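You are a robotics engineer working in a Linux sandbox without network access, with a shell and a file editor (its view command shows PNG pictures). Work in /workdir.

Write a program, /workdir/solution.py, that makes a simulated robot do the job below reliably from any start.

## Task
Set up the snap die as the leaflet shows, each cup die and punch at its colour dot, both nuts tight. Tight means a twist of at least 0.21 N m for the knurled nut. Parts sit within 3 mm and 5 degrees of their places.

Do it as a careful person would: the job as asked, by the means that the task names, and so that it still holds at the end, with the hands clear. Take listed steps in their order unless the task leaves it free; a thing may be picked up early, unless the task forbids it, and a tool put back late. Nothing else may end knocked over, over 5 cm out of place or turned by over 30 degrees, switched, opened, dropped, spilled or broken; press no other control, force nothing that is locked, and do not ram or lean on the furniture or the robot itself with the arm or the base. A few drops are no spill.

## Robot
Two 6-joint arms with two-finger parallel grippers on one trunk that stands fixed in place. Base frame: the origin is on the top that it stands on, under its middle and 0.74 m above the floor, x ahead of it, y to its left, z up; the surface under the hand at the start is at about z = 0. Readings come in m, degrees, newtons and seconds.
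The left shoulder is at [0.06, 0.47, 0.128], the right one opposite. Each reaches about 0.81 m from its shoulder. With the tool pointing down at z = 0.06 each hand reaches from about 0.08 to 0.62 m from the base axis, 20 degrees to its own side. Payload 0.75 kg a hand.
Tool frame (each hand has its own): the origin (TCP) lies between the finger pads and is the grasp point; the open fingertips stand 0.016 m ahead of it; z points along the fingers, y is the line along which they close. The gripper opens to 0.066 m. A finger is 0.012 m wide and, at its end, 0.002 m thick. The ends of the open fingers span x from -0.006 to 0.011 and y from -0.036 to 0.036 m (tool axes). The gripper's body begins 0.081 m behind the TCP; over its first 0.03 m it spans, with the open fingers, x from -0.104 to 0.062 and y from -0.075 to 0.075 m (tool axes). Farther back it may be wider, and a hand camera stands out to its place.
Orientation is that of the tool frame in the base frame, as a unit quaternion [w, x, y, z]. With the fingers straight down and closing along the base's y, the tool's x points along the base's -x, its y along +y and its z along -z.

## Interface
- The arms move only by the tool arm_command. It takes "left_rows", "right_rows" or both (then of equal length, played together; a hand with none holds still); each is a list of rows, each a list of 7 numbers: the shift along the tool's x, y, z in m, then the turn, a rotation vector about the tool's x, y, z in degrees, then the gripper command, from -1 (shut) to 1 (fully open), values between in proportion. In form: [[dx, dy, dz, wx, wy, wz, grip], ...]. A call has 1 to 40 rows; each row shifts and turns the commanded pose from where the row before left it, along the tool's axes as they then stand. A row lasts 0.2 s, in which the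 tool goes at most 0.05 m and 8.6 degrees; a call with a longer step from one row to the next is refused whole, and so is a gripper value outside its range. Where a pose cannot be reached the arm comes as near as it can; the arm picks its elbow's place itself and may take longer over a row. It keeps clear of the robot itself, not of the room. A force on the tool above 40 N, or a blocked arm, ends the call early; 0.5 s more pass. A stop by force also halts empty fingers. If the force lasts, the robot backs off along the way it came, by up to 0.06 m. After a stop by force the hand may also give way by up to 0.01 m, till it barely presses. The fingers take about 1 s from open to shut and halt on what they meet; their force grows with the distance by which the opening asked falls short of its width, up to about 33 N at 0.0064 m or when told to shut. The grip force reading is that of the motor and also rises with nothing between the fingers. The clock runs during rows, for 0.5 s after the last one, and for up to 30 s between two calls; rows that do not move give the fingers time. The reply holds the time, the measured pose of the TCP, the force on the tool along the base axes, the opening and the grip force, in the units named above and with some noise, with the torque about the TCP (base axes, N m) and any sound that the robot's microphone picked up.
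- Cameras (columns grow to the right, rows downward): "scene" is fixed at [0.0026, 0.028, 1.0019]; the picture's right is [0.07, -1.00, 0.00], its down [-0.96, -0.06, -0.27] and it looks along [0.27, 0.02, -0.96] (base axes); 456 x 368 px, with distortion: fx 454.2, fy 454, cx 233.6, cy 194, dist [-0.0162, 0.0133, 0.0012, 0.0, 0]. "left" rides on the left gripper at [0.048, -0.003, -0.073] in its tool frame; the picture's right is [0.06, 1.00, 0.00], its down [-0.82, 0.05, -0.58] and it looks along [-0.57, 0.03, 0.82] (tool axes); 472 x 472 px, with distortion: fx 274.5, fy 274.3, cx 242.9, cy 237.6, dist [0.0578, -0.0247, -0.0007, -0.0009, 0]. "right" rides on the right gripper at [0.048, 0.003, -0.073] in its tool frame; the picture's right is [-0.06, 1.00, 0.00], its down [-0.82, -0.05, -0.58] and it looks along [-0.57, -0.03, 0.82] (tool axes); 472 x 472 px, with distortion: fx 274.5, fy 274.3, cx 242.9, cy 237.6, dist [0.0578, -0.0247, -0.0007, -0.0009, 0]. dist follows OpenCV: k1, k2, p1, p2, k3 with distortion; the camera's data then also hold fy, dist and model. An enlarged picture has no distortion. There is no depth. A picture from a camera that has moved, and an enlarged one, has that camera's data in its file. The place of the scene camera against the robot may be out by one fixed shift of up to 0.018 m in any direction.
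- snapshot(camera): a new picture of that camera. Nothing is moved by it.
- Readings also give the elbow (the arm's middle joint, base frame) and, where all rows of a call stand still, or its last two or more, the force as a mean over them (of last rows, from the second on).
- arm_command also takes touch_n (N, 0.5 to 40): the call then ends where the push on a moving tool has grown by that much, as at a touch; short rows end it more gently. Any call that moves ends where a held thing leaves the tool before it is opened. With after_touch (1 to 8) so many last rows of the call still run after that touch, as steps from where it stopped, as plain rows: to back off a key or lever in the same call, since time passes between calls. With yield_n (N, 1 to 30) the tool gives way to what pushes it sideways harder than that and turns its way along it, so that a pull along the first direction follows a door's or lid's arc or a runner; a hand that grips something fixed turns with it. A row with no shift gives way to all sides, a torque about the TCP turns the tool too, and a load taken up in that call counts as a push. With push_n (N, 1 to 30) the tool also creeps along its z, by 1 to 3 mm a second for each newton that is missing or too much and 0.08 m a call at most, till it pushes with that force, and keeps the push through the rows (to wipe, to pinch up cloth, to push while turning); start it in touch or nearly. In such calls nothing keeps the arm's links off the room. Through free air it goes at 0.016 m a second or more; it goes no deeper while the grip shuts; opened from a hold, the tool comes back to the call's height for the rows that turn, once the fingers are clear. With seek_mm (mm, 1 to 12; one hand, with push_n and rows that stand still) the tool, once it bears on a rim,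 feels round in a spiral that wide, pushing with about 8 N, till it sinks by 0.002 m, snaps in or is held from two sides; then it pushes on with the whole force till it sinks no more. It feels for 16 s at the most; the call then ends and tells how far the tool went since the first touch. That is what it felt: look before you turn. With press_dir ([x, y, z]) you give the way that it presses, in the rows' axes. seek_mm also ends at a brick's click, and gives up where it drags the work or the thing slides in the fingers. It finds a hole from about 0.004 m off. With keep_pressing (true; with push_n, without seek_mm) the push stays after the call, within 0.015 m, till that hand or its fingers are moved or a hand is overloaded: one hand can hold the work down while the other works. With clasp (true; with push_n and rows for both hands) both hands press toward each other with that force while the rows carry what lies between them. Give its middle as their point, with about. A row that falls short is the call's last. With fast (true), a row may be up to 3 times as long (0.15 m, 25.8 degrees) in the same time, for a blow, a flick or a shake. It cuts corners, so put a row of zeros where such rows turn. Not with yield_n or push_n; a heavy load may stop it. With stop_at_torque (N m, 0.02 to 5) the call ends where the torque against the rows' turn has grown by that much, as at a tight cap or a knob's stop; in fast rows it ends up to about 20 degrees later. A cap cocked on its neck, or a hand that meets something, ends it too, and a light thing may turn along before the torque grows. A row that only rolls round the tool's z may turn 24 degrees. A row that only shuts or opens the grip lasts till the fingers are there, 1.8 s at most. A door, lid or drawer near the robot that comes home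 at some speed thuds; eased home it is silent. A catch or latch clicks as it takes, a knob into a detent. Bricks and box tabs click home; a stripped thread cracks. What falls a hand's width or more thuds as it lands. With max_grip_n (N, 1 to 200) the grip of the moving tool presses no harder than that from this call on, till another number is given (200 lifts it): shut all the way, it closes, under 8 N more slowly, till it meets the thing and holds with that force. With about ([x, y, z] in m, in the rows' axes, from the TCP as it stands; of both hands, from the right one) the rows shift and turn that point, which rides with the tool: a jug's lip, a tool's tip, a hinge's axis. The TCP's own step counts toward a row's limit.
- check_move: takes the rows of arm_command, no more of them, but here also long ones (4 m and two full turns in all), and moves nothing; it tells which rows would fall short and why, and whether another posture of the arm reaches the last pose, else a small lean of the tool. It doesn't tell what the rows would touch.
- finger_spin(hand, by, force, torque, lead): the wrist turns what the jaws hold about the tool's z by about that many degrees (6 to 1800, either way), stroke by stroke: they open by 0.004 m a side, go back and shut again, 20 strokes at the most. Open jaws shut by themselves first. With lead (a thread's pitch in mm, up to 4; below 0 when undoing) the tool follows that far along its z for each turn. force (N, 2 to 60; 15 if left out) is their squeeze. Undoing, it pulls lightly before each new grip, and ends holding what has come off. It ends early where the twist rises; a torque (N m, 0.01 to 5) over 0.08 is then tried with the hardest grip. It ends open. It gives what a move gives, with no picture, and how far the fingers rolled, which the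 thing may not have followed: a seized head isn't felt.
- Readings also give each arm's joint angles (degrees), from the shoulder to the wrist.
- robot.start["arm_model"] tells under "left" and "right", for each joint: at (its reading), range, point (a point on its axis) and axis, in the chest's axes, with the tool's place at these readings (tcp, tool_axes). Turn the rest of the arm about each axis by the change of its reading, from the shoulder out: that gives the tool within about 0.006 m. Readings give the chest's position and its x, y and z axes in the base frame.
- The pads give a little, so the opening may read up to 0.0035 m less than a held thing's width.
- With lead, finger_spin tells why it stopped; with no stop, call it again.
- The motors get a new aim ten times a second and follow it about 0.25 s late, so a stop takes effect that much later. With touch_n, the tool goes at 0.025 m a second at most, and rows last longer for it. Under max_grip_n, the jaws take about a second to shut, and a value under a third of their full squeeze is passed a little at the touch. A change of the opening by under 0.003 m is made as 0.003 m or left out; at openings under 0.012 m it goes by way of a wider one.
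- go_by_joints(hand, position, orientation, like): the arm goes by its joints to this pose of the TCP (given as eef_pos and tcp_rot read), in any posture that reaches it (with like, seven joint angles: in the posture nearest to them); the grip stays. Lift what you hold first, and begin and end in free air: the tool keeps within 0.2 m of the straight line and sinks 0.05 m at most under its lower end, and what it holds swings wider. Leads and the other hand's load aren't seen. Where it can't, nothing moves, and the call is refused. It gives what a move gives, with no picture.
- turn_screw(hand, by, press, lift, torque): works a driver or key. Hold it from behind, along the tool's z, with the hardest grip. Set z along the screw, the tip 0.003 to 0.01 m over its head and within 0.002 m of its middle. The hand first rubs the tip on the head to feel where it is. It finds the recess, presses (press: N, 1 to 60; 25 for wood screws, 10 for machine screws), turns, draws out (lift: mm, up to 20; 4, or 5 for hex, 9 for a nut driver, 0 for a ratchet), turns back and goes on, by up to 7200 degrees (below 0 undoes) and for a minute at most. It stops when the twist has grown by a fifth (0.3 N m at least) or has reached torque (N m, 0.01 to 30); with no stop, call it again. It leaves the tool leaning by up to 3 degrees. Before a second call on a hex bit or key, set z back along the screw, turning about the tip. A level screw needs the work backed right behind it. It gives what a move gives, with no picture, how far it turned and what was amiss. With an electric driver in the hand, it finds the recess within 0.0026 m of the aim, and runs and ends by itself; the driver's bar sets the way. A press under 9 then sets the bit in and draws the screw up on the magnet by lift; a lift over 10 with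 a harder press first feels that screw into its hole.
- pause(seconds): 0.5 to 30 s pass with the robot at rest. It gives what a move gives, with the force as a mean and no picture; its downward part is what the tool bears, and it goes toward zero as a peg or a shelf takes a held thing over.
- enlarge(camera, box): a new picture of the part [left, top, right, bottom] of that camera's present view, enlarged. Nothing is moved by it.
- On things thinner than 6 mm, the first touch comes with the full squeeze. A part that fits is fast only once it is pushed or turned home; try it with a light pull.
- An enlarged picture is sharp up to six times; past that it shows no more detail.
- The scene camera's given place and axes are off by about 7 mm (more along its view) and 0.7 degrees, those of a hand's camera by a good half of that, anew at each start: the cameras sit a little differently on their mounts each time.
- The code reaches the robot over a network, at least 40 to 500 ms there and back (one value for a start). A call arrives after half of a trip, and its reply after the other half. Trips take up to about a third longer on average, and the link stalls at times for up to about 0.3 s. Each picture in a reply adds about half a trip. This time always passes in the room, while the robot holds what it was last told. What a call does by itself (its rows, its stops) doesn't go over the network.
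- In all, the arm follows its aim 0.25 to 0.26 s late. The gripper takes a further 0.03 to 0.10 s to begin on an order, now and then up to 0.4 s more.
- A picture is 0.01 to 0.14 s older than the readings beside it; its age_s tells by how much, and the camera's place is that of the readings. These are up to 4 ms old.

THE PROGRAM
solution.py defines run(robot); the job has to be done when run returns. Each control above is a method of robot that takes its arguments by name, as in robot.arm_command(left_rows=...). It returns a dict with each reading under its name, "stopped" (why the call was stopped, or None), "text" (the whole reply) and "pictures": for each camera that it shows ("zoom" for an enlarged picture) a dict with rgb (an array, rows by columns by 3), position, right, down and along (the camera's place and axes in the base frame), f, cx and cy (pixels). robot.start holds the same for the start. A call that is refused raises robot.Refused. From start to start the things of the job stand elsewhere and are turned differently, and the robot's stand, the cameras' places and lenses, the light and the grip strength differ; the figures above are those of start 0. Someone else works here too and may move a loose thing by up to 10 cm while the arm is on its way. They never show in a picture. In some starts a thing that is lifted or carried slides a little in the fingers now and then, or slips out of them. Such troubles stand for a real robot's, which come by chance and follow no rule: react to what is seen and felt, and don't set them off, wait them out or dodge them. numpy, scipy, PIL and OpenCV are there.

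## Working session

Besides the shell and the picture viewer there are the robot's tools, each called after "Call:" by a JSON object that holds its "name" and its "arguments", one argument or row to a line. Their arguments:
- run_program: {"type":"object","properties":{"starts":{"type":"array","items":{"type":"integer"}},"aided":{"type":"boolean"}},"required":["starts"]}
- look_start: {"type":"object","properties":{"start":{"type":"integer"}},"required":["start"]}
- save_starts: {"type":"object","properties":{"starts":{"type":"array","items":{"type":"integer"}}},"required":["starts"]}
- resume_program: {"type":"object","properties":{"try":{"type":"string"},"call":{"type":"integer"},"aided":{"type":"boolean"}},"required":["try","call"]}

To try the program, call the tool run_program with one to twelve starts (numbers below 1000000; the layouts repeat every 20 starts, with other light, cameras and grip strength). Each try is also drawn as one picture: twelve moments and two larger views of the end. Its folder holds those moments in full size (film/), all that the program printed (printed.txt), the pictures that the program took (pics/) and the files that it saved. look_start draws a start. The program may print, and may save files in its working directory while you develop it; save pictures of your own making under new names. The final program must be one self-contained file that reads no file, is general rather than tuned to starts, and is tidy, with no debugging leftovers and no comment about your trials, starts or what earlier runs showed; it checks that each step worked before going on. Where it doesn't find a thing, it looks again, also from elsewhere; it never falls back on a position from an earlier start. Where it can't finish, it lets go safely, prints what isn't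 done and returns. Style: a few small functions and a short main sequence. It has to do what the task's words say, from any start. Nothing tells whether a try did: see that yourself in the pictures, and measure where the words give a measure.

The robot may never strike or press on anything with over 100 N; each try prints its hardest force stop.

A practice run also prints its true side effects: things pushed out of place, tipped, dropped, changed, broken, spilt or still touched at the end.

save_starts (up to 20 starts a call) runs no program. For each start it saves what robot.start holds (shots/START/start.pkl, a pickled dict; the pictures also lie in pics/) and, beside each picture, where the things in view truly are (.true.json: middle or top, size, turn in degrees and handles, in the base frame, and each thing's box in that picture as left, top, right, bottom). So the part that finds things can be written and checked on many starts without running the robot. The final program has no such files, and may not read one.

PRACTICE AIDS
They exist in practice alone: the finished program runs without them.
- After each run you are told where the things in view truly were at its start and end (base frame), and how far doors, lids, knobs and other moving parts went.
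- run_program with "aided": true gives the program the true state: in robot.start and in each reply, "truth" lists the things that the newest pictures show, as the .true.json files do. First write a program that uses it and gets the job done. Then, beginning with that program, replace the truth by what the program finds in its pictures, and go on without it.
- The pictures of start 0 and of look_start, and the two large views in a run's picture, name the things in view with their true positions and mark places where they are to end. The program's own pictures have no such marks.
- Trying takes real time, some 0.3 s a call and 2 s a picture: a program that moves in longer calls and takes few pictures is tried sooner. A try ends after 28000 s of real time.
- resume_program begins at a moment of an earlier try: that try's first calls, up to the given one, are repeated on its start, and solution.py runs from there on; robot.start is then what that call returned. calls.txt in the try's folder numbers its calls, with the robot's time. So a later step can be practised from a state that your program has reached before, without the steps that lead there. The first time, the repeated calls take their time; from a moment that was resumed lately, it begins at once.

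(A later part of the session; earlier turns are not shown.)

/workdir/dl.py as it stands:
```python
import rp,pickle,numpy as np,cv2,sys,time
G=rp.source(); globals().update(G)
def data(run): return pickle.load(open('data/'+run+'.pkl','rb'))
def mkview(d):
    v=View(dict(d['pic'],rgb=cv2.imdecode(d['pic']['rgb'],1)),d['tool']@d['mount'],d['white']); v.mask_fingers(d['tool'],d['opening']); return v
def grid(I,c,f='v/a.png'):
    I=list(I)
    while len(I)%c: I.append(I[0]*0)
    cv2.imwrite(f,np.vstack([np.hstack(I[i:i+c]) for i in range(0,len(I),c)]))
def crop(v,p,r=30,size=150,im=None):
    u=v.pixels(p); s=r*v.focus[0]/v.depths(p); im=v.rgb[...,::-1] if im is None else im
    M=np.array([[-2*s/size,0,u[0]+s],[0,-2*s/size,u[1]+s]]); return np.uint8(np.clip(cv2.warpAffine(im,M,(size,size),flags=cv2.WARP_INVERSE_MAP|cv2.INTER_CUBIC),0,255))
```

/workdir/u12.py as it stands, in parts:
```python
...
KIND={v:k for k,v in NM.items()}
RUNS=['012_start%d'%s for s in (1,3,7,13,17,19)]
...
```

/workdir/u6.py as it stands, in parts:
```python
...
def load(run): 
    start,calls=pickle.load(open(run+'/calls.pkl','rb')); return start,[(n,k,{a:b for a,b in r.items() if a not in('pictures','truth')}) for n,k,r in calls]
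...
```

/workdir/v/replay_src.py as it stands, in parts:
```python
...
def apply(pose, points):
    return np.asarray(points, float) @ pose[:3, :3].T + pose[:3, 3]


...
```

```bash
cd /workdir && cat > u13.py <<'E'
import pickle,numpy as np
np.set_printoptions(precision=2,suppress=True,linewidth=200)
for s in (1,):
    out=pickle.load(open(f'runs/013_start{s}/x.pkl','rb'))
    for side,tag,q,m,st,f in out[:75]:
        print(side[0],tag,q,'meas-cmd',m-q,st or '')
E
python u13.py; cat runs/012_start1/log.txt | cut -c1-170 | sed -n 1,400p | grep -v "learn\|find" | head -120
```

```text
l base [-63.17  27.8   61.89   0.56  80.32  -3.21] meas-cmd [ 0.2  -0.58  0.28  0.25  0.26 -0.25] 
l tri [-62.92  27.3   62.39   0.81  79.97  -2.96] meas-cmd [-0.07 -0.05 -0.07  0.16  0.14 -0.13] 
l tri [-62.67  26.8   62.89   1.06  79.62  -2.71] meas-cmd [-0.18  0.44 -0.34  0.04  0.22 -0.2 ] 
l tri [-62.42  26.3   63.39   1.31  79.27  -2.46] meas-cmd [-0.21  0.95  0.01  0.07  0.06 -0.17] 
l tri [-62.17  25.8   63.89   1.56  78.92  -2.21] meas-cmd [-0.17  1.36 -0.19  0.03  0.21 -0.15] 
l tri [-61.92  25.3   64.39   1.81  78.57  -1.96] meas-cmd [-0.17  1.79 -0.33 -0.16  0.33 -0.17] 
l tri [-61.67  24.8   64.89   2.06  78.22  -1.71] meas-cmd [-0.15  1.97 -0.5  -0.19  0.43 -0.02] 
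l tri [-61.42  24.3   65.39   2.31  77.87  -1.46] meas-cmd [-0.2   2.07 -0.77 -0.04  0.67 -0.11] 
l tri [-61.17  23.8   65.89   2.56  77.52  -1.21] meas-cmd [-0.27  2.04 -0.85  0.02  0.79 -0.16] 
l tri [-60.92  23.3   66.39   2.81  77.17  -0.96] meas-cmd [-0.23  1.97 -0.74  0.1   0.65 -0.07] 
l tri [-60.67  22.8   66.89   3.06  76.82  -0.71] meas-cmd [-0.26  1.8  -0.52  0.12  0.44 -0.19] 
l tri [-60.42  22.3   67.39   3.31  76.47  -0.46] meas-cmd [-0.25  1.95 -0.58 -0.    0.39 -0.21] 
l tri [-60.17  21.8   67.89   3.56  76.12  -0.21] meas-cmd [-0.22  1.91 -0.62  0.01  0.46 -0.06] 
l tri [-60.42  22.3   67.39   3.31  76.47  -0.46] meas-cmd [-0.06  1.39  0.06  0.3  -0.03 -0.07] 
l tri [-60.67  22.8   66.89   3.06  76.82  -0.71] meas-cmd [0.07 0.83 0.2  0.31 0.03 0.11] 
l tri [-60.92  23.3   66.39   2.81  77.17  -0.96] meas-cmd [ 0.14  0.36  0.42  0.43 -0.02  0.21] 
l tri [-61.17  23.8   65.89   2.56  77.52  -1.21] meas-cmd [ 0.08 -0.13  0.56  0.5  -0.04  0.09] 
l tri [-61.42  24.3   65.39   2.31  77.87  -1.46] meas-cmd [ 0.12 -0.7   1.11  0.4  -0.58  0.1 ] 
l tri [-61.67  24.8   64.89   2.06  78.22  -1.71] meas-cmd [ 0.13 -1.03  1.18  0.29 -0.65  0.07] 
l tri [-61.92  25.3   64.39   1.81  78.57  -1.96] meas-cmd [ 0.03 -0.94  1.09  0.48 -0.53 -0.07] 
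l tri [-62.17  25.8   63.89   1.56  78.92  -2.21] meas-cmd [ 0.02 -0.77  0.71  0.6  -0.36 -0.05] 
l tri [-62.42  26.3   63.39   1.31  79.27  -2.46] meas-cmd [ 0.16 -0.28  0.01  0.37  0.28  0.09] 
l tri [-62.67  26.8   62.89   1.06  79.62  -2.71] meas-cmd [ 0.11 -0.7   0.37  0.27 -0.   -0.02] 
l tri [-62.92  27.3   62.39   0.81  79.97  -2.96] meas-cmd [ 0.   -0.9   0.97  0.47 -0.54 -0.19] 
l tri [-63.17  27.8   61.89   0.56  80.32  -3.21] meas-cmd [-0.04 -0.95  1.12  0.68 -0.63 -0.23] 
l tri [-63.04  27.55  62.14   0.68  80.14  -3.09] meas-cmd [-0.21 -0.58  0.54  0.57 -0.25 -0.39] 
l tri [-62.92  27.3   62.39   0.81  79.97  -2.96] meas-cmd [-0.23 -0.28  0.18  0.36  0.08 -0.41] 
l tri [-62.79  27.05  62.64   0.93  79.79  -2.84] meas-cmd [-0.29 -0.04 -0.01  0.22  0.21 -0.47] 
l tri [-62.67  26.8   62.89   1.06  79.62  -2.71] meas-cmd [-0.33  0.21 -0.16  0.37  0.05 -0.53] 
l tri [-62.54  26.55  63.14   1.18  79.44  -2.59] meas-cmd [-0.17  0.52 -0.39  0.16  0.39 -0.36] 
l tri [-62.42  26.3   63.39   1.31  79.27  -2.46] meas-cmd [-0.15  0.71 -0.48  0.01  0.47 -0.34] 
l tri [-62.29  26.05  63.64   1.43  79.09  -2.34] meas-cmd [-0.27  0.95 -0.69  0.25  0.44 -0.34] 
l tri [-62.17  25.8   63.89   1.56  78.92  -2.21] meas-cmd [-0.26  1.13 -0.79  0.1   0.53 -0.33] 
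l tri [-62.04  25.55  64.14   1.68  78.74  -2.09] meas-cmd [-0.15  1.36 -0.32  0.    0.32 -0.14] 
l tri [-61.92  25.3   64.39   1.81  78.57  -1.96] meas-cmd [-0.22  1.65 -0.46  0.03  0.3  -0.24] 
l tri [-61.79  25.05  64.64   1.93  78.39  -1.84] meas-cmd [-0.15  1.91 -0.71 -0.03  0.52 -0.17] 
l tri [-61.67  24.8   64.89   2.06  78.22  -1.71] meas-cmd [-0.24  1.67 -0.18  0.12  0.17 -0.25] 
l tri [-61.54  24.55  65.14   2.18  78.04  -1.59] meas-cmd [-0.19  1.83 -0.35  0.12  0.31 -0.21] 
l tri [-61.42  24.3   65.39   2.31  77.87  -1.46] meas-cmd [-0.16  2.09 -0.75 -0.03  0.62 -0.17] 
l tri [-61.29  24.05  65.64   2.43  77.69  -1.34] meas-cmd [-0.25  1.92 -0.57  0.27  0.53 -0.22] 
l tri [-61.17  23.8   65.89   2.56  77.52  -1.21] meas-cmd [-0.12  1.89 -0.51 -0.    0.59 -0.08] 
l rep [-61.17  23.8   65.89   2.56  77.52  -1.21] meas-cmd [ 0.32 -0.92  0.22  0.31 -0.06  0.43] 
l rep [-61.17  23.8   65.89   2.56  77.52  -1.21] meas-cmd [ 0.04 -0.53 -0.44  0.27  0.43  0.03] 
l rep [-61.17  23.8   65.89   2.56  77.52  -1.21] meas-cmd [ 0.14 -0.86 -0.11  0.47  0.28  0.1 ] 
l rep [-61.17  23.8   65.89   2.56  77.52  -1.21] meas-cmd [ 0.11 -0.63 -0.59  0.41  0.63  0.09] 
l rep [-61.17  23.8   65.89   2.56  77.52  -1.21] meas-cmd [ 0.14 -0.5  -0.54  0.41  0.45  0.11] 
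l slow [-61.17  23.8   65.89   2.56  77.52  -1.21] meas-cmd [ 0.12 -0.68  0.32  0.12  0.    0.2 ] 
l slow [-61.17  23.8   65.89   2.56  77.52  -1.21] meas-cmd [ 0.25 -0.73 -0.46  0.23  0.63  0.14] 
l slow [-61.17  23.8   65.89   2.56  77.52  -1.21] meas-cmd [ 0.28 -0.85  0.19  0.24 -0.15  0.24] 
l slow [-61.17  23.8   65.89   2.56  77.52  -1.21] meas-cmd [ 0.37 -0.82  0.06 -0.02  0.09  0.47] 
l slow [-61.17  23.8   65.89   2.56  77.52  -1.21] meas-cmd [ 0.27 -0.56 -0.51  0.2   0.52  0.36] 
l sweep [-60.67  22.8   66.89   3.06  76.82  -0.71] meas-cmd [-0.13  0.42 -0.51  0.15  0.37 -0.13] 
l sweep [-60.17  21.8   67.89   3.56  76.12  -0.21] meas-cmd [ 0.    1.37 -0.77 -0.2   0.5   0.11] 
l sweep [-59.67  20.8   68.89   4.06  75.42   0.29] meas-cmd [-0.02  2.03 -0.72 -0.3   0.5   0.09] 
l sweep [-59.17  19.8   69.89   4.56  74.72   0.79] meas-cmd [-0.06  1.62 -0.18 -0.37  0.15 -0.09] 
l sweep [-58.67  18.8   70.89   5.06  74.02   1.29] meas-cmd [-0.13  1.7  -0.4  -0.11  0.37 -0.23] 
l sweep [-58.17  17.8   71.89   5.56  73.32   1.79] meas-cmd [-0.15  1.66 -0.31 -0.05  0.41 -0.15] 
l sweep [-57.67  16.8   72.89   6.06  72.62   2.29] meas-cmd [-0.02  1.61 -0.28 -0.26  0.25 -0.14] 
l sweep [-57.17  15.8   73.89   6.56  71.92   2.79] meas-cmd [-0.13  1.58 -0.26 -0.14  0.25 -0.17] 
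l sweep [-56.67  14.8   74.89   7.06  71.22   3.29] meas-cmd [-0.12  1.77 -0.62 -0.21  0.7  -0.19] 
l sweep [-56.17  13.8   75.89   7.56  70.52   3.79] meas-cmd [-0.17  1.58 -0.3  -0.15  0.39 -0.34] 
l sweep [-55.67  12.8   76.89   8.06  69.82   4.29] meas-cmd [-0.15  1.39 -0.08 -0.07  0.3  -0.37] 
l park [-31.23 -31.74 124.55   0.    87.19  -1.23] meas-cmd [ 0.61  0.25 -0.14 -0.44 -0.23  0.91] 
r base [63.17 27.8  61.89 -0.56 80.32  3.21] meas-cmd [ 0.23 -0.04 -0.23 -0.36  0.96  0.27] 
r tri [63.42 27.3  62.39 -0.31 79.97  3.46] meas-cmd [ 0.33  0.62 -1.   -0.57  1.35  0.37] 
r tri [63.67 26.8  62.89 -0.06 79.62  3.71] meas-cmd [ 0.39  1.03 -0.42 -0.84  0.56  0.45] 
r tri [63.92 26.3  63.39  0.19 79.27  3.96] meas-cmd [ 0.39  1.6  -0.57 -1.    0.69  0.35] 
r tri [64.17 25.8  63.89  0.44 78.92  4.21] meas-cmd [ 0.28  2.1  -0.7  -0.7   0.69  0.29] 
r tri [64.42 25.3  64.39  0.69 78.57  4.46] meas-cmd [ 0.45  2.36 -0.42 -0.85  0.54  0.35] 
r tri [64.67 24.8  64.89  0.94 78.22  4.71] meas-cmd [ 0.4   2.7  -0.81 -1.04  0.87  0.39] 
r tri [64.92 24.3  65.39  1.19 77.87  4.96] meas-cmd [ 0.48  2.33 -0.42 -0.99  0.52  0.54] 
r tri [65.17 23.8  65.89  1.44 77.52  5.21] meas-cmd [ 0.44  2.62 -0.95 -0.83  0.94  0.45] 
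r tri [65.42 23.3  66.39  1.69 77.17  5.46] meas-cmd [ 0.43  2.8  -1.1  -0.87  1.21  0.42] 
r tri [65.67 22.8  66.89  1.94 76.82  5.71] meas-cmd [ 0.4   2.36 -0.45 -0.95  0.64  0.3 ] 
r tri [65.92 22.3  67.39  2.19 76.47  5.96] meas-cmd [ 0.4   2.68 -0.98 -0.97  0.99  0.27] 
38/77 == green cup die [-93.4 345.3 25.8]
41/115 inspect 0.81 0.75 E(-0.7 -0.2 -1.8) t1:0
41/115 move left True 0.71 [-93.0 345.1 40.5] [-0.3 -0.0 -1.0 40.5] [-8.1 -33.8 52.2]
44/119 track 0.82 E(-0.3 0.0 -1.1) t0:0
47/125 grasp [-0.7 1.0 -0.1 -0.1 -0.1 0.1]
49/128 lifted 18.20 [7.9 0.0 31.3]
52/136 inhand 0.84 26.27 [-0.5 -0.0 0.7 0.2 0.5 -0.0]
52/136 die 0.73 66.08 [-0.5 -0.4 -0.9 -0.1 -0.0 0.1]
52/136 lineup [-1.7 0.9 2.0 -0.2 0.1 -0.1] E(0.6 -1.9 -2.5) t0:0
54/139 inhand 0.81 24.94 [-0.1 0.0 0.3 0.0 0.1 -0.0]
54/139 die 0.73 68.57 [-0.5 -0.1 -0.6 -0.1 -0.0 0.2]
54/139 lineup [1.4 -0.6 2.1 -0.1 -0.1 0.0] E(0.6 -1.4 -2.6) t0:0
56/142 inhand 0.92 24.02 [1.2 -0.1 -3.5 0.2 -2.0 -0.1]
56/142 die 0.75 66.90 [-0.3 0.3 -1.5 -0.0 -0.1 -0.0]
56/142 lineup [-0.0 -3.7 -0.9 1.7 0.4 -0.1] E(-0.1 0.1 0.4) t2:0
58/145 inhand 0.93 28.69 [-0.1 0.0 0.2 0.0 -0.1 -0.0]
58/145 die 0.66 65.75 [-0.4 0.3 -0.6 -0.0 0.0 0.0]
58/145 lineup [-1.0 1.6 -12.2 1.0 0.5 0.1] E(-0.1 -0.4 0.7) t1:1
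59/147 lower 15 None [-7.3 -36.5 31.5] [1.0 -1.0 1.5]
60/154 seek [-7.9 -34.7 20.1] the left tool went since the first touch: [-0.0005, 0.0028, -0.0112] / stopped in row 2 (left hand): it sank and bears again, or is held fro
65/159 die 0.63 102.79 [-0.1 -0.2 -0.9 -0.2 -0.2 0.0]
65/159 seated 0.71 0.81 [0.2 -1.1 0.0 -1.9 0.3 -0.0] E(0.0 0.0 -0.5) t0:0
65/159 == red cup die [-103.2 197.3 23.7]
67/164 inspect 0.86 0.80 E(1.9 -2.0 -4.8) t5:0
67/164 move left True 0.10 [-101.8 197.8 39.2] [-0.1 -0.0 -1.0 39.2] [-7.3 32.8 51.0]
71/170 track 0.94 E(0.9 -0.3 -1.6) t0:0
75/178 grasp [-1.1 -0.4 -0.5 0.0 0.2 0.3]
77/181 lifted 18.20 [5.9 0.0 30.9]
80/187 inhand 0.73 19.61 [-1.6 -0.1 -0.3 -0.1 -0.6 0.0]
80/187 die 0.66 69.89 [-0.3 -0.1 -0.7 -0.1 -0.2 0.1]
80/187 lineup [-3.2 1.3 0.6 0.7 0.7 -0.0] E(1.1 -1.2 -2.1) t1:1
82/190 inhand 0.72 18.62 [0.1 0.0 -0.1 -0.1 0.1 0.0]
82/190 die 0.69 79.23 [-0.7 -0.1 -0.9 -0.1 -0.3 0.0]
82/190 lineup [0.4 0.3 -0.9 -0.4 0.0 -0.2] E(0.5 -1.4 -2.6) t0:1
83/192 lower 15 None [-7.9 32.6 21.4] [1.3 -0.4 1.7]
88/198 die 0.61 140.53 [-0.3 -0.2 -1.3 -0.2 -0.2 0.0]
88/198 seated 0.71 0.82 [0.5 -1.4 -1.7 -1.6 -0.6 0.0] E(0.0 0.0 -0.5) t0:0
88/198 == yellow cup die [-104.3 160.3 26.4]
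90/203 inspect 0.83 0.72 E(-1.3 -1.8 -3.1) t4:0
90/203 move left True 0.35 [-104.0 157.7 39.3] [-0.1 0.0 -1.0 39.3] [-7.5 -1.3 51.0]
94/209 track 0.89 E(-0.2 -0.2 -1.3) t0:0
97/215 grasp [-0.3 -0.3 -0.8 -0.3 0.0 -0.1]
99/218 lifted 18.20 [5.0 -0.0 31.4]
102/225 inhand 0.69 18.66 [-0.4 -0.0 0.7 -0.2 -0.8 0.0]
102/225 die 0.68 73.62 [0.1 0.2 -0.5 -0.2 0.2 -0.1]
102/225 lineup [-1.6 1.6 -8.0 1.9 0.5 0.2] E(0.5 -1.2 -2.5) t2:2
104/227 inhand 0.69 19.00 [-0.1 -0.0 0.6 -0.1 0.6 0.0]
104/227 die 0.64 61.56 [-0.1 0.3 -0.7 -0.1 0.1 -0.2]
104/227 lineup [-0.9 0.3 -0.2 -0.7 0.1 -0.2] E(0.9 -1.5 -3.3) t1:2
106/230 inhand 0.70 19.25 [0.2 -0.0 0.0 -0.0 0.8 0.0]
106/230 die 0.65 63.95 [0.0 0.1 -0.6 -0.2 0.1 -0.0]
106/230 lineup [-0.2 -1.4 7.6 -1.4 -0.5 0.1] E(0.3 -1.9 -3.1) t2:1
108/233 inhand 0.69 18.81 [-0.3 0.1 0.2 -0.2 -0.8 0.0]
108/233 die 0.63 64.23 [-0.1 0.2 -0.8 -0.2 0.1 -0.2]
108/233 lineup [0.6 1.1 0.3 0.7 0.6 0.1] E(1.3 -1.9 -3.8) t1:1
109/235 lower 15 None [-8.2 -2.4 26.2] [1.9 -0.9 4.1]
114/241 die 0.62 134.66 [0.0 0.0 -0.6 -0.1 0.2 -0.0]
114/241 seated 0.64 0.80 [0.8 -1.0 -0.9 -2.0 -0.4 -0.0] E(0.0 0.0 -0.5) t0:0
114/241 == edge guide [-153.2 -114.9 1.1]
114/241 TROUBLE no way to take it and bring it to its place
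114/241 == edge guide [-153.2 -114.9 1.1]
114/241 TROUBLE no way to take it and bring it to its place
114/241 == edge guide [-153.2 -114.9 1.1]
114/241 TROUBLE no way to take it and bring it to its place
114/241 == edge guide [-153.2 -114.9 1.1]
114/241 TROUBLE no way to take it and bring it to its place
114/241 GAVE UP the edge guide is not in its place
114/241 == spring [116.3 347.9 34.4]
116/251 inspect 0.82 0.76 E(0.4 1.9 2.6) t1:0
116/251 move left True 0.09 [118.6 346.8 52.5] [-0.1 -0.0 -1.0 52.5] [-7.5 83.7 74.5]
120/258 track 0.72 E(0.6 0.3 0.4) t0:0
125/267 grasp [0.9 0.4 0.2 0.1 -0.1 0.2]
127/271 lifted 20.50 [7.1 0.0 42.7]
130/277 inhand 0.50 18.34 [0.8 -0.3 -0.8 0.1 -3.0 -0.0]
130/277 die 0.77 101.23 [-0.0 -0.5 -0.5 0.1 -0.1 0.0]
130/277 lineup [-2.0 2.1 -1.2 2.9 1.6 0.1] E(-0.6 0.1 -0.4) t3:1
132/280 inhand 0.58 19.88 [-2.2 -0.1 0.3 0.8 -0.0 -0.0]
132/280 die 0.77 99.26 [-0.4 -0.4 -0.2 -0.0 -0.0 0.0]
132/280 lineup [-1.3 2.2 -2.3 0.5 -0.6 0.1] E(-0.5 -1.0 -0.2) t1:3
134/282 inhand 0.56 22.67 [0.7 0.1 -0.0 -0.2 2.5 0.0]
134/282 die 0.82 92.16 [0.2 -0.2 -0.3 0.1 -0.1 0.0]
134/282 lineup [0.6 -2.5 5.2 -3.0 -0.9 -0.1] E(-0.3 -0.7 -0.7) t3:4
136/285 inhand 0.62 26.79 [0.3 -0.0 -0.6 -0.4 -0.0 0.1]
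136/285 die 0.78 92.42 [-0.1 -0.4 -0.2 0.1 -0.1 0.0]
136/285 lineup [-1.5 -0.9 1.8 -0.2 0.2 0.2] E(-0.6 -0.2 -0.3) t0:1
137/290 lower 79 None [-7.8 84.0 37.8] [-0.8 3.5 2.3]
142/295 die 0.62 197.91 [-0.0 0.3 -0.8 -0.1 -0.1 -0.1]
142/295 seated 0.53 0.78 [-0.3 1.7 0.9 2.1 0.9 0.0] E(0.0 0.0 -0.5) t0:0
142/295 == spring [75.5 98.6 30.7]
145/304 inspect 0.90 0.84 E(-0.5 -1.0 0.7) t1:0
145/304 move right True 0.92 [74.0 97.4 54.7] [-0.4 -0.0 -0.9 54.7] [-8.6 -86.7 76.7]
149/311 track 0.80 E(0.3 0.2 -0.3) t0:0
154/322 grasp [1.1 1.4 4.7 -0.0 -0.1 0.0]
156/325 lifted 19.40 [12.4 0.0 39.3]
159/330 inhand 0.52 20.48 [-0.6 -0.2 0.2 0.0 1.0 -0.0]
159/330 die 0.70 158.09 [-0.3 0.1 -1.1 -0.1 -0.0 -0.1]
159/330 lineup [-0.3 -0.2 -12.8 -0.8 0.6 -0.1] E(0.1 0.9 0.3) t1:2
161/333 inhand 0.62 24.43 [1.6 -0.0 0.8 0.6 -0.6 -0.3]
161/333 die 0.73 133.59 [0.3 -0.2 -0.7 0.0 -0.1 0.0]
161/333 lineup [0.8 0.1 1.0 -0.4 0.8 0.3] E(-0.1 -0.2 0.5) t1:1
163/335 inhand 0.66 31.57 [-0.2 -0.1 0.4 0.2 0.2 -0.1]
163/335 die 0.71 127.98 [-0.1 -0.1 -0.9 -0.1 -0.1 -0.1]
163/335 lineup [-0.8 -1.4 1.1 0.4 0.1 -0.3] E(-0.3 -0.5 0.4) t0:2
165/338 inhand 0.66 31.43 [-0.1 -0.0 0.2 0.1 -0.0 -0.1]
165/338 die 0.72 133.28 [0.1 -0.0 -0.4 0.0 0.0 -0.0]
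165/338 lineup [0.1 0.5 -1.0 -0.1 0.1 0.1] E(0.8 0.5 -0.5) t0:2
166/343 lower 79 None [-7.9 -85.2 31.5] [-0.8 -0.6 2.6]
171/348 die 0.59 194.29 [-0.1 -0.1 -0.1 -0.1 -0.1 -0.1]
171/348 seated 0.49 0.79 [-0.3 -1.2 1.0 -2.5 0.6 -0.0] E(0.0 0.0 -0.5) t0:0
171/348 == punch plate [142.3 -22.7 24.8]
173/352 inspect 0.70 0.64 E(-0.2 0.8 -0.7) t1:0
173/352 move right True 0.31 [142.2 -20.8 37.7] [-0.1 0.0 -1.0 37.7] [-8.0 1.4 97.5]
177/359 track 0.74 E(-0.1 0.7 -0.8) t0:0
182/370 grasp [-1.0 -0.8 0.8 0.1 -0.1 -0.1]
184/373 lifted 35.70 [5.1 -0.0 20.2]
187/379 inhand 0.64 51.73 [-0.2 0.0 -1.5 -1.7 0.0 -0.1]
187/379 die 0 0 [0.0 0.0 0.0 0.0 0.0 0.0]
187/379 lineup [3.2 -0.4 -15.0 -1.8 -0.8 -0.4] E(-0.1 0.2 1.0) t2:2
189/382 inhand 0.67 55.89 [0.2 0.1 -0.4 0.2 0.2 0.1]
189/382 die 0 0 [0.0 0.0 0.0 0.0 0.0 0.0]
```

```bash
cd /workdir && cat t4.py t7.py; python - <<'E'
import pickle,numpy as np
T=pickle.load(open('truth.pkl','rb'))
print(type(T), list(T)[:3] if isinstance(T,dict) else T[0])
k=list(T)[0]; print(T[k][:3] if isinstance(T[k],list) else T[k])
E
python - <<'E'
import cv2,numpy as np,glob
I=[cv2.imread(glob.glob(f'/workdir/shots/{s}/pics/*scene.png')[0]) for s in (1,8,11,15)]
print(I[0].shape)
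I=[cv2.resize(i[:,:],None,fx=1.5,fy=1.5,interpolation=cv2.INTER_CUBIC)[40:440] for i in I]
cv2.imwrite('/workdir/v/a.png',np.vstack([np.hstack(I[:2]),np.hstack(I[2:])]))
E
```

```text
from t1 import *
exec(open('src/d_find.py').read()); exec(open('dv.py').read())
DS=pickle.load(open('ds.pkl','rb')); TR=pickle.load(open('truth.pkl','rb'))
NM={'cup die':'cup die','punch':'snap punch','nut':'knurled nut','spring':'die spring','edge guide':'edge guide','punch plate':'punch plate'}
def views_of(s):
    V=[dsview(d) for d in DS[s]]
    for W in(V[:8],V[8:]):
        P=np.array([[x,y,31] for x in(10,15,35) for y in(-60,-20,0,20,60)],float)
        G=np.array([np.median(sample(v.rgb,v.pixels(P)[None])[0][v.shows(P)],0) for v in W[:4]]); g=np.median(G/G.mean(1,keepdims=True),0)
        for v in W:
            v.white=np.float32(g)
            for so,p in SURROUNDINGS+[(BOLSTER+HOLDERS,np.eye(4))]: v.cover(so,p)
    return V
def true_of(s,kind):
    T=TR[s%20]; B=[np.array(t['centre'])*1000 for t in T if t['name']=='die bolster'][0]; B[2]=0
    return [(np.array(t['centre'])*1000-B,t['tilt'],t['yaw']) for t in T if t['name']==NM[kind]]
if __name__=='__main__':
  for s in map(int,sys.argv[1:]):
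    V=views_of(s); t0=time.time(); line=[]
    for k,c in [('punch plate','dark'),('edge guide','yellow'),('spring','blue'),('spring','blue')]+[('punch',c) for c in('red','yellow','green')]+[('nut','yellow')]*2+[('cup die',c) for c in('red','yellow','green')]:
        p=Part(k,c); S=sightings(V,p); err=lambda x:min((norm((p.middle(x.pose)-t[0])[:2]),t[1]) for t in true_of(s,k))
        if not S: line.append(k[-5:]+' NONE'); continue
        x=S[0]; bad=[y.score for y in S if err(y)[0]>25]; e,t=err(x); sl=slant(x.pose)
        line.append('%s %d/%d%s%s'%(k[-3:],x.score*100,100*max(bad+[0]),' E%.0f'%e if e>4 else '',' T%d:%d'%(sl,t) if abs(sl-t)>7 else ''))
        if x.score>.3:
            for v in V: v.cover(p.solids,x.pose,2,30)
    print(s,*line,'%.0fs'%(time.time()-t0),sep='|')
from t4 import *
for f in 'e_arm f_plan'.split(): exec(open(f'/workdir/src/{f}.py').read())
class FR: pass
def setup(s):
    r=FR(); r.start=pickle.load(open(f'shots/{s}/start.pkl','rb')); T=TR[s%20]; yb=[t['centre'][1]*1000 for t in T if t['name']=='die bolster'][0]
    arms=[Arm(r,h) for h in('left','right')]
    for a in arms: a.calibration.errors[17]=-yb
    P=[]
    for k,c in [('cup die','red'),('edge guide','yellow'),('spring','blue'),('punch plate','dark'),('punch','red'),('nut','yellow')]:
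        for c0,tilt,yaw in sorted(true_of(s,k),key=lambda t:-t[0][1]):
            p=Part(k,c); att=np.eye(4) if p.body.round else turn(z=yaw-90)
            if tilt>=15: att=att@turn(y=tilt*(np.sign(att[0,0]) if k=='punch plate' else 1))
            hgt={'cup die':25,'punch':50,'spring':45,'nut':14,'edge guide':14,'punch plate':16}[k]
            p.pose=shift(*c0)@att@shift(z=-hgt/2); P.append(p)
    return arms,P
if __name__=='__main__':
  for s in map(int,sys.argv[1:]):
    arms,P=setup(s); fixed=list(BOLSTER); t0=time.time(); line=[]
    seats=[(DIE_X,-34),(DIE_X,34),(DIE_X,0),(PIN_X,0),(DIE_X,85),(DIE_X,-85),(DIE_X,0),(DIE_X,0),(DIE_X,-34),(DIE_X,34),(DIE_X,85),(DIE_X,-85)]
    for i,(p,xy) in enumerate(zip(P,seats)):
        seat=shift(*xy,p.seat_level); things=SURROUNDINGS+[(fixed+HOLDERS,np.eye(4))]+[(q.solids,q.pose) for q in P[i+1:]]; o=p.kind[-3:]
        for it in range(4):
            try: m=plan(arms,p,seat,things)
            except Trouble: o+=' FAIL'; break
            ln=lambda t:np.degrees(np.arcsin(-t[2,0]*0+np.clip(t[2,0],-1,1)))
            o+=' %s%.0f/%.0f:%.1f'%(m.arm.side[0],ln(m.pick.tool),ln(m.place.tool),m.pick.cost+m.place.cost)
            if m.to_seat: break
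            p.pose=m.place.pose
        fixed+=[so.shifted(seat[:3,3]) for so in p.solids]; line.append(o)
    print(s,*line,'%.0fs'%(time.time()-t0),sep='|')
<class 'dict'> [0, 1, 2]
[{'name': 'cup die', 'centre': [0.196, 0.284, 0.022], 'size': [0.02, 0.02, 0.025], 'yaw': 152.0, 'tilt': 0, 'foot_top_z': [0.009, 0.034], 'box': [120, 212, 131, 222]}, {'name': 'snap punch', 'centre': [0.438, -0.299, 0.034], 'size': [0.022, 0.021, 0.05], 'yaw': -167.0, 'tilt': 0, 'foot_top_z': [0.009, 0.059], 'box': [388, 119, 403, 134]}, {'name': 'cup die', 'centre': [0.192, 0.234, 0.022], 'size': [0.02, 0.02, 0.025], 'yaw': -62.0, 'tilt': 0, 'foot_top_z': [0.009, 0.034], 'box': [143, 215, 153, 225]}]
(368, 456, 3)
```

View /workdir/v/a.png

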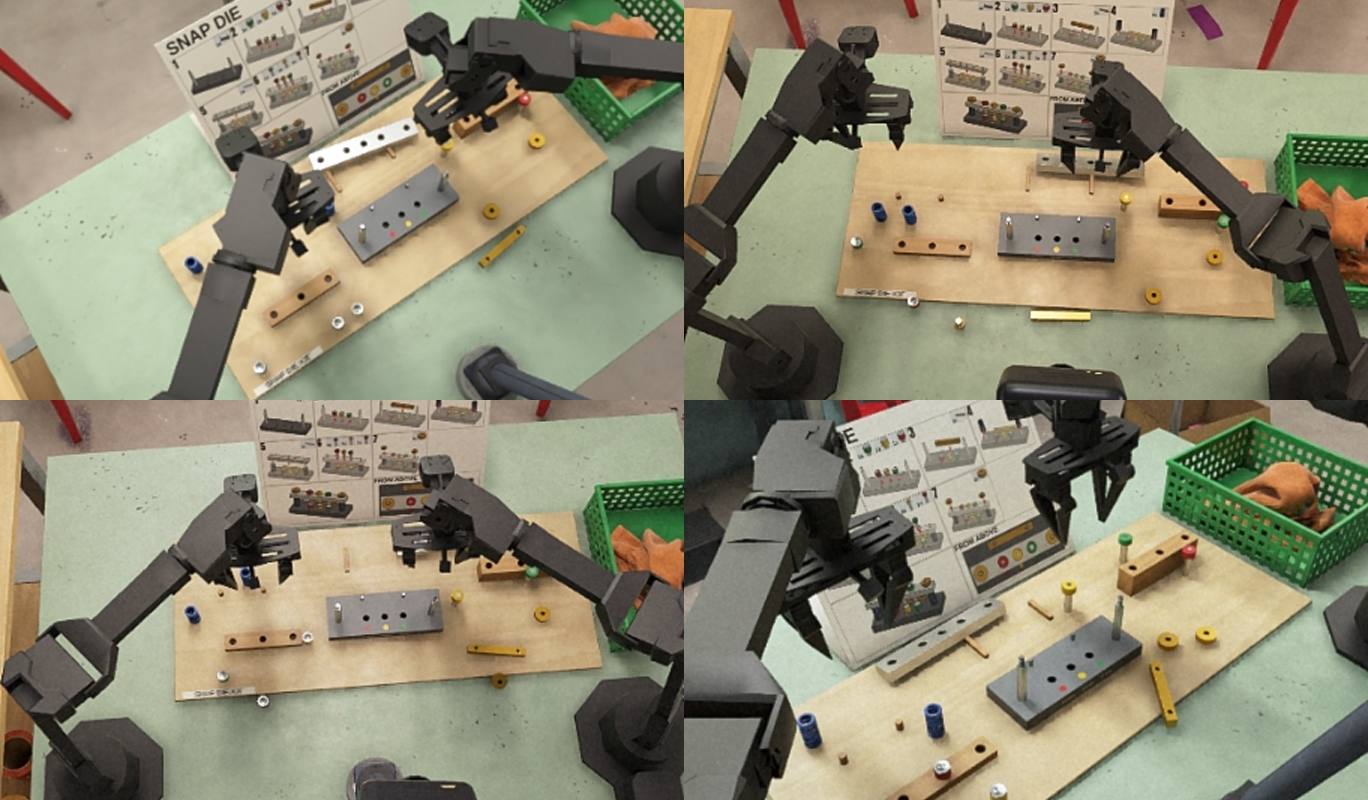

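```bash
cd /workdir && cat > u14.py <<'E'
from u12 import *
np.set_printoptions(precision=1,suppress=True,linewidth=200)
for rn in RUNS:
    last=None; line=''
    for d in data(rn):
        if d['tag']!='inhand':
            if d['tag']=='track' and line: print(rn[9:],line); line=''
            continue
        if d['opening']>40: continue
        T=[t for t in d['truth'] if t['name'] in KIND]
        if not T: continue
        t=min(T,key=lambda t:norm(apply(inv(d['tool']),t['c'])-(3,0,20)))
        c=apply(inv(d['tool']),t['c'])
        if not line: line='%s %d L%.0f:'%(t['name'][-6:],d['i'],np.degrees(np.arcsin(d['tool'][2,0])))
        line+=' (%.1f %.1f %.1f t%d)'%(*c,t['tilt'])
E
python u14.py | cut -c1-230
```

```text
1 up die 52 L-15: (5.4 -0.6 17.9 t0) (4.9 -0.6 17.9 t0) (5.9 -0.2 18.5 t0) (6.0 -0.1 18.0 t1)
1 up die 80 L-8: (4.0 -0.6 16.6 t1) (4.2 -0.3 16.3 t1)
1 up die 102 L-8: (4.1 0.1 17.5 t2) (4.5 -0.3 17.5 t2) (4.9 0.4 17.6 t1) (4.8 -0.6 17.2 t1)
1 spring 130 L-8: (4.0 0.1 19.9 t1) (3.0 -0.2 20.0 t3) (3.8 0.3 19.5 t4) (3.5 0.1 19.3 t1)
1 spring 159 L-25: (4.6 -0.2 19.6 t2) (5.1 -0.8 20.6 t1) (4.8 -0.5 21.1 t2) (5.1 -0.0 19.7 t2)
1  plate 187 L-9: (4.1 -0.1 11.8 t2) (4.2 -0.1 11.3 t2) (4.5 -0.4 11.2 t1)
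1  punch 212 L0: (5.2 -0.5 28.8 t1) (4.2 0.4 29.1 t4) (4.4 0.2 28.8 t0) (4.5 -0.1 29.2 t0)
1  punch 237 L0: (4.1 -0.4 29.1 t1) (4.6 -0.4 29.0 t0) (4.3 0.2 29.1 t1) (3.9 -0.1 29.4 t2)
1  punch 262 L-7: (6.6 -0.1 31.8 t0) (6.1 -0.2 31.3 t1) (6.3 -0.8 30.7 t1) (5.9 -0.7 32.2 t0)
1 ed nut 302 L-1: (-0.8 -0.6 12.9 t3) (-0.8 -0.1 12.2 t1)
1 ed nut 322 L-2: (0.7 -0.3 13.1 t2) (0.6 -0.7 12.8 t2) (1.1 -0.1 13.2 t3) (1.0 -0.6 13.2 t2)
3 up die 77 L-45: (7.0 -0.1 16.7 t0) (7.3 -0.4 16.9 t3) (6.8 -0.2 16.7 t3) (7.8 -0.1 16.0 t3)
3  guide 122 L0: (5.0 -0.0 10.9 t2) (4.4 -0.4 11.3 t1) (4.2 -1.0 11.1 t0) (4.7 -0.4 11.6 t2)
3 spring 152 L-8: (3.7 -0.4 19.9 t1) (4.4 -0.2 19.6 t1) (4.0 0.5 20.0 t1) (4.3 0.4 19.7 t1)
3 spring 177 L-29: (8.4 0.9 20.4 t1) (8.4 0.9 19.9 t1) (8.1 0.5 19.7 t0) (8.5 0.3 19.9 t1)
3  plate 204 L-16: (4.8 0.4 12.2 t1) (4.4 0.5 12.4 t1) (5.3 0.2 12.7 t1) (4.9 0.0 12.3 t1)
3  punch 232 L-8: (5.0 -0.1 31.4 t1) (4.6 -0.5 31.7 t1)
3  punch 254 L0: (2.5 -0.2 29.4 t2) (2.8 -0.6 29.9 t0) (3.1 -0.5 29.3 t1) (2.8 -0.6 29.7 t1)
3  punch 278 L-7: (5.3 -0.7 31.6 t1) (5.2 -0.4 31.1 t1) (5.9 0.2 31.2 t1) (5.7 -0.6 31.5 t0) (6.1 -0.4 26.0 t3) (6.1 -0.7 25.2 t3) (6.4 -0.4 25.2 t1) (5.9 -0.0 25.6 t1) (5.4 2.2 19.0 t10) (5.0 1.8 19.3 t10) (5.5 1.2 19.7 t9) (5.1 
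3 ed nut 329 L-1: (1.2 -1.1 14.8 t1) (0.7 -0.7 14.5 t1)
3 ed nut 350 L-1: (-1.3 -0.2 12.4 t2) (-1.5 -0.5 12.2 t2) (-1.0 -0.7 13.4 t3) (-1.3 -0.5 12.7 t3)
7 up die 52 L-15: (4.4 -0.5 18.4 t0) (4.4 -0.8 17.5 t1)
7 up die 88 L-16: (4.8 -1.2 16.3 t1) (4.6 -0.6 16.3 t1) (4.6 -1.5 16.4 t1) (4.9 -0.7 15.9 t0)
7  guide 118 L-0: (4.9 -0.3 12.7 t1) (4.5 -0.2 12.8 t3) (4.1 0.3 12.6 t3) (4.4 -0.2 12.9 t3)
7 spring 144 L-8: (3.9 -0.5 19.6 t2) (4.4 -0.2 19.9 t1)
7 spring 167 L-29: (8.0 -0.9 22.1 t0) (7.3 -0.6 21.6 t0) (7.5 -0.0 21.3 t1) (6.9 -3.2 21.7 t1)
7  plate 196 L-9: (3.4 -0.1 9.1 t2) (3.2 -0.7 8.9 t1) (3.7 -0.6 9.5 t0)
7  punch 219 L-0: (4.0 0.1 28.7 t1) (4.3 0.3 28.4 t1) (3.8 -0.5 28.9 t1)
7  punch 244 L-0: (4.9 -0.3 30.6 t1) (5.2 -0.3 30.4 t1) (5.2 -0.2 30.3 t1)
7  punch 267 L-7: (5.7 -0.1 30.5 t1) (5.0 -0.8 31.0 t1)
7 ed nut 288 L-1: (-0.5 -0.6 13.1 t2) (0.2 -0.3 12.2 t2)
7 ed nut 309 L-2: (-0.1 -0.7 12.6 t2) (-0.7 -0.7 12.1 t2) (-0.5 -0.8 12.0 t3) (-0.9 -0.4 12.2 t3)
13 up die 52 L-15: (5.2 -0.4 16.9 t1) (5.1 0.1 17.5 t2) (4.8 -0.5 17.7 t2) (5.0 0.1 17.7 t2)
13  guide 94 L0: (1.5 -0.0 11.2 t0) (1.4 -0.5 11.7 t0) (1.4 -0.7 11.1 t1) (1.7 -0.5 11.8 t1)
13 spring 120 L-9: (7.5 0.9 34.4 t2) (9.5 0.5 33.7 t3) (9.6 0.6 33.9 t4) (10.0 0.7 32.9 t3)
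13 spring 146 L-38: (11.1 -0.3 19.4 t1) (10.9 -0.0 20.1 t2) (10.7 -0.0 19.5 t2) (11.4 -0.1 20.1 t2)
13  plate 172 L-24: (4.8 -0.4 14.0 t2) (4.3 -0.4 14.3 t1) (4.9 -0.6 14.7 t1) (4.6 -0.4 13.5 t1)
13  punch 198 L0: (4.2 -0.1 31.1 t1) (4.0 0.7 30.5 t1) (4.3 0.9 30.2 t1) (4.7 0.3 30.3 t0)
13  punch 224 L-0: (3.4 -0.4 30.6 t1) (4.3 0.4 30.9 t0) (3.3 0.5 31.0 t2) (4.1 0.2 30.8 t0) (9.5 0.7 26.9 t18) (9.0 0.2 26.5 t3) (9.5 0.7 26.0 t0) (12.7 0.7 22.5 t15) (12.8 1.1 23.1 t1) (12.8 1.5 22.7 t1) (11.7 1.7 22.3 t1)
13  punch 270 L-8: (6.4 -0.1 30.0 t0) (7.0 -1.1 29.7 t1) (6.5 -0.4 29.8 t1) (7.3 -0.1 30.2 t1) (10.3 -0.7 24.7 t14) (9.8 -0.3 24.9 t10) (9.6 0.0 25.3 t0) (10.0 0.7 25.1 t0)
13 ed nut 317 L-1: (-0.8 0.6 12.1 t1) (-1.2 0.7 12.0 t1)
13 ed nut 339 L-2: (-0.8 -0.0 15.7 t2) (-0.5 -0.3 15.2 t2) (-1.2 -0.1 15.5 t2)
17 up die 52 L-8: (2.7 -0.2 18.1 t1) (2.3 -0.1 18.5 t1)
17 up die 106 L-0: (4.1 0.2 13.7 t1) (3.9 -0.4 13.9 t0)
17  guide 127 L-1: (2.4 0.9 10.7 t1) (2.7 0.7 11.3 t2)
17 spring 149 L-8: (3.4 0.2 19.4 t1) (2.3 -0.4 19.2 t0) (2.4 0.3 18.9 t1) (3.3 -0.1 19.2 t2)
17 spring 173 L-30: (6.7 -0.3 22.9 t1) (6.7 0.4 23.6 t3) (7.3 0.1 22.6 t0) (7.3 0.8 22.8 t1)
17  plate 201 L-9: (3.0 0.2 11.2 t2) (2.2 0.1 12.0 t1) (2.5 -0.1 11.7 t1)
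17  punch 225 L-0: (2.4 0.5 29.8 t1) (2.2 0.4 30.3 t1) (2.1 0.7 29.7 t1) (2.2 0.0 29.6 t1)
17  punch 251 L0: (4.3 0.7 30.2 t1) (4.0 0.6 30.8 t0)
17  punch 272 L-8: (5.6 0.1 29.8 t1) (5.9 0.1 29.6 t0) (6.1 0.5 30.1 t1) (5.9 0.5 30.2 t0) (8.8 0.1 24.7 t15) (8.9 -0.1 24.6 t13) (8.9 -0.4 24.6 t2) (9.9 -0.1 24.2 t0)
17 ed nut 307 L-2: (-0.8 0.2 12.5 t2) (-1.5 0.7 12.3 t2)
17 ed nut 329 L-2: (-0.5 0.0 12.3 t2) (-0.6 -0.2 12.7 t1) (-0.9 -0.4 12.5 t3)
19 up die 52 L-8: (3.8 -0.2 16.8 t0) (3.3 -0.6 16.9 t1)
19 up die 75 L-15: (3.7 0.0 18.9 t0) (4.5 0.1 19.5 t2) (3.2 -0.2 19.4 t2) (3.5 -0.3 19.3 t2)
19  guide 101 L0: (6.3 -0.7 12.0 t0) (5.4 -0.0 11.4 t1) (5.5 0.0 11.4 t0) (5.4 0.0 11.2 t0)
19 spring 130 L-8: (3.9 -0.4 20.1 t1) (3.6 -0.5 20.3 t1) (4.0 -0.0 19.9 t1) (3.9 -0.6 20.4 t1)
19 spring 159 L-32: (10.7 -0.2 27.0 t1) (10.8 0.4 26.3 t1) (10.6 0.1 25.6 t1) (10.5 -0.3 26.2 t1)
19  plate 187 L-9: (0.9 -0.4 8.8 t2) (1.1 -0.2 8.9 t1) (1.2 -0.2 8.6 t0)
19  punch 210 L-0: (2.7 -0.2 29.3 t1) (2.5 -0.4 29.3 t1) (2.7 0.6 29.8 t4) (3.2 0.2 29.3 t1) (-2.4 0.6 26.7 t17) (-2.7 0.2 25.9 t13) (-2.8 0.4 26.4 t15) (-2.0 0.4 26.1 t16) (-3.0 0.2 25.2 t21) (-2.8 0.1 24.7 t26) (-2.8 0.1 24.6 t2
19  punch 260 L-0: (5.3 -0.3 30.5 t1) (4.6 0.2 29.8 t0) (4.8 -0.8 30.5 t1) (5.0 -0.2 30.0 t0)
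19  punch 287 L-7: (5.4 0.5 32.1 t1) (5.1 -0.1 31.9 t0) (4.7 0.1 31.5 t1) (4.8 -0.0 31.8 t1)
19 ed nut 314 L-2: (0.6 0.4 12.1 t2) (0.2 -0.4 12.5 t2)
19 ed nut 337 L-1: (0.3 -0.1 18.6 t2) (0.7 -0.1 18.5 t1) (0.0 0.2 18.4 t2) (0.4 -0.0 17.9 t2)
```

```bash
cd /workdir && cat > u15.py <<'E'
from u12 import *
np.set_printoptions(precision=1,suppress=True,linewidth=200)
I=[]
want={'cup die':3,'snap punch':3,'knurled nut':2}
for rn in RUNS[:4]:
  got={}
  for d in data(rn):
    if d['tag'] not in('track','inspect','inhand'): continue
    T=[t for t in d['truth'] if t['name'] in want]
    if not T: continue
    t=min(T,key=lambda t:norm(apply(inv(d['tool']),t['c'])-(3,0,20)))
    if norm(apply(inv(d['tool']),t['c'])-(3,0,20))>70: continue
    key=(t['name'],d['tag'])
    if key in got or (d['tag']=='inspect' and t['name']!='cup die') : continue
    got[key]=1; v=mkview(d); I.append((key,crop(v,t['c'],22 if t['name']!='snap punch' else 26,200)))
I.sort(key=lambda x:x[0]); grid([i for _,i in I],7); print([k for k,_ in I])
E
python u15.py
```

```text
[('cup die', 'inhand'), ('cup die', 'inhand'), ('cup die', 'inhand'), ('cup die', 'inhand'), ('cup die', 'inspect'), ('cup die', 'inspect'), ('cup die', 'inspect'), ('cup die', 'inspect'), ('cup die', 'track'), ('cup die', 'track'), ('cup die', 'track'), ('cup die', 'track'), ('knurled nut', 'inhand'), ('knurled nut', 'inhand'), ('knurled nut', 'inhand'), ('knurled nut', 'inhand'), ('knurled nut', 'track'), ('knurled nut', 'track'), ('knurled nut', 'track'), ('knurled nut', 'track'), ('snap punch', 'inhand'), ('snap punch', 'inhand'), ('snap punch', 'inhand'), ('snap punch', 'inhand'), ('snap punch', 'track'), ('snap punch', 'track'), ('snap punch', 'track'), ('snap punch', 'track')]
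```

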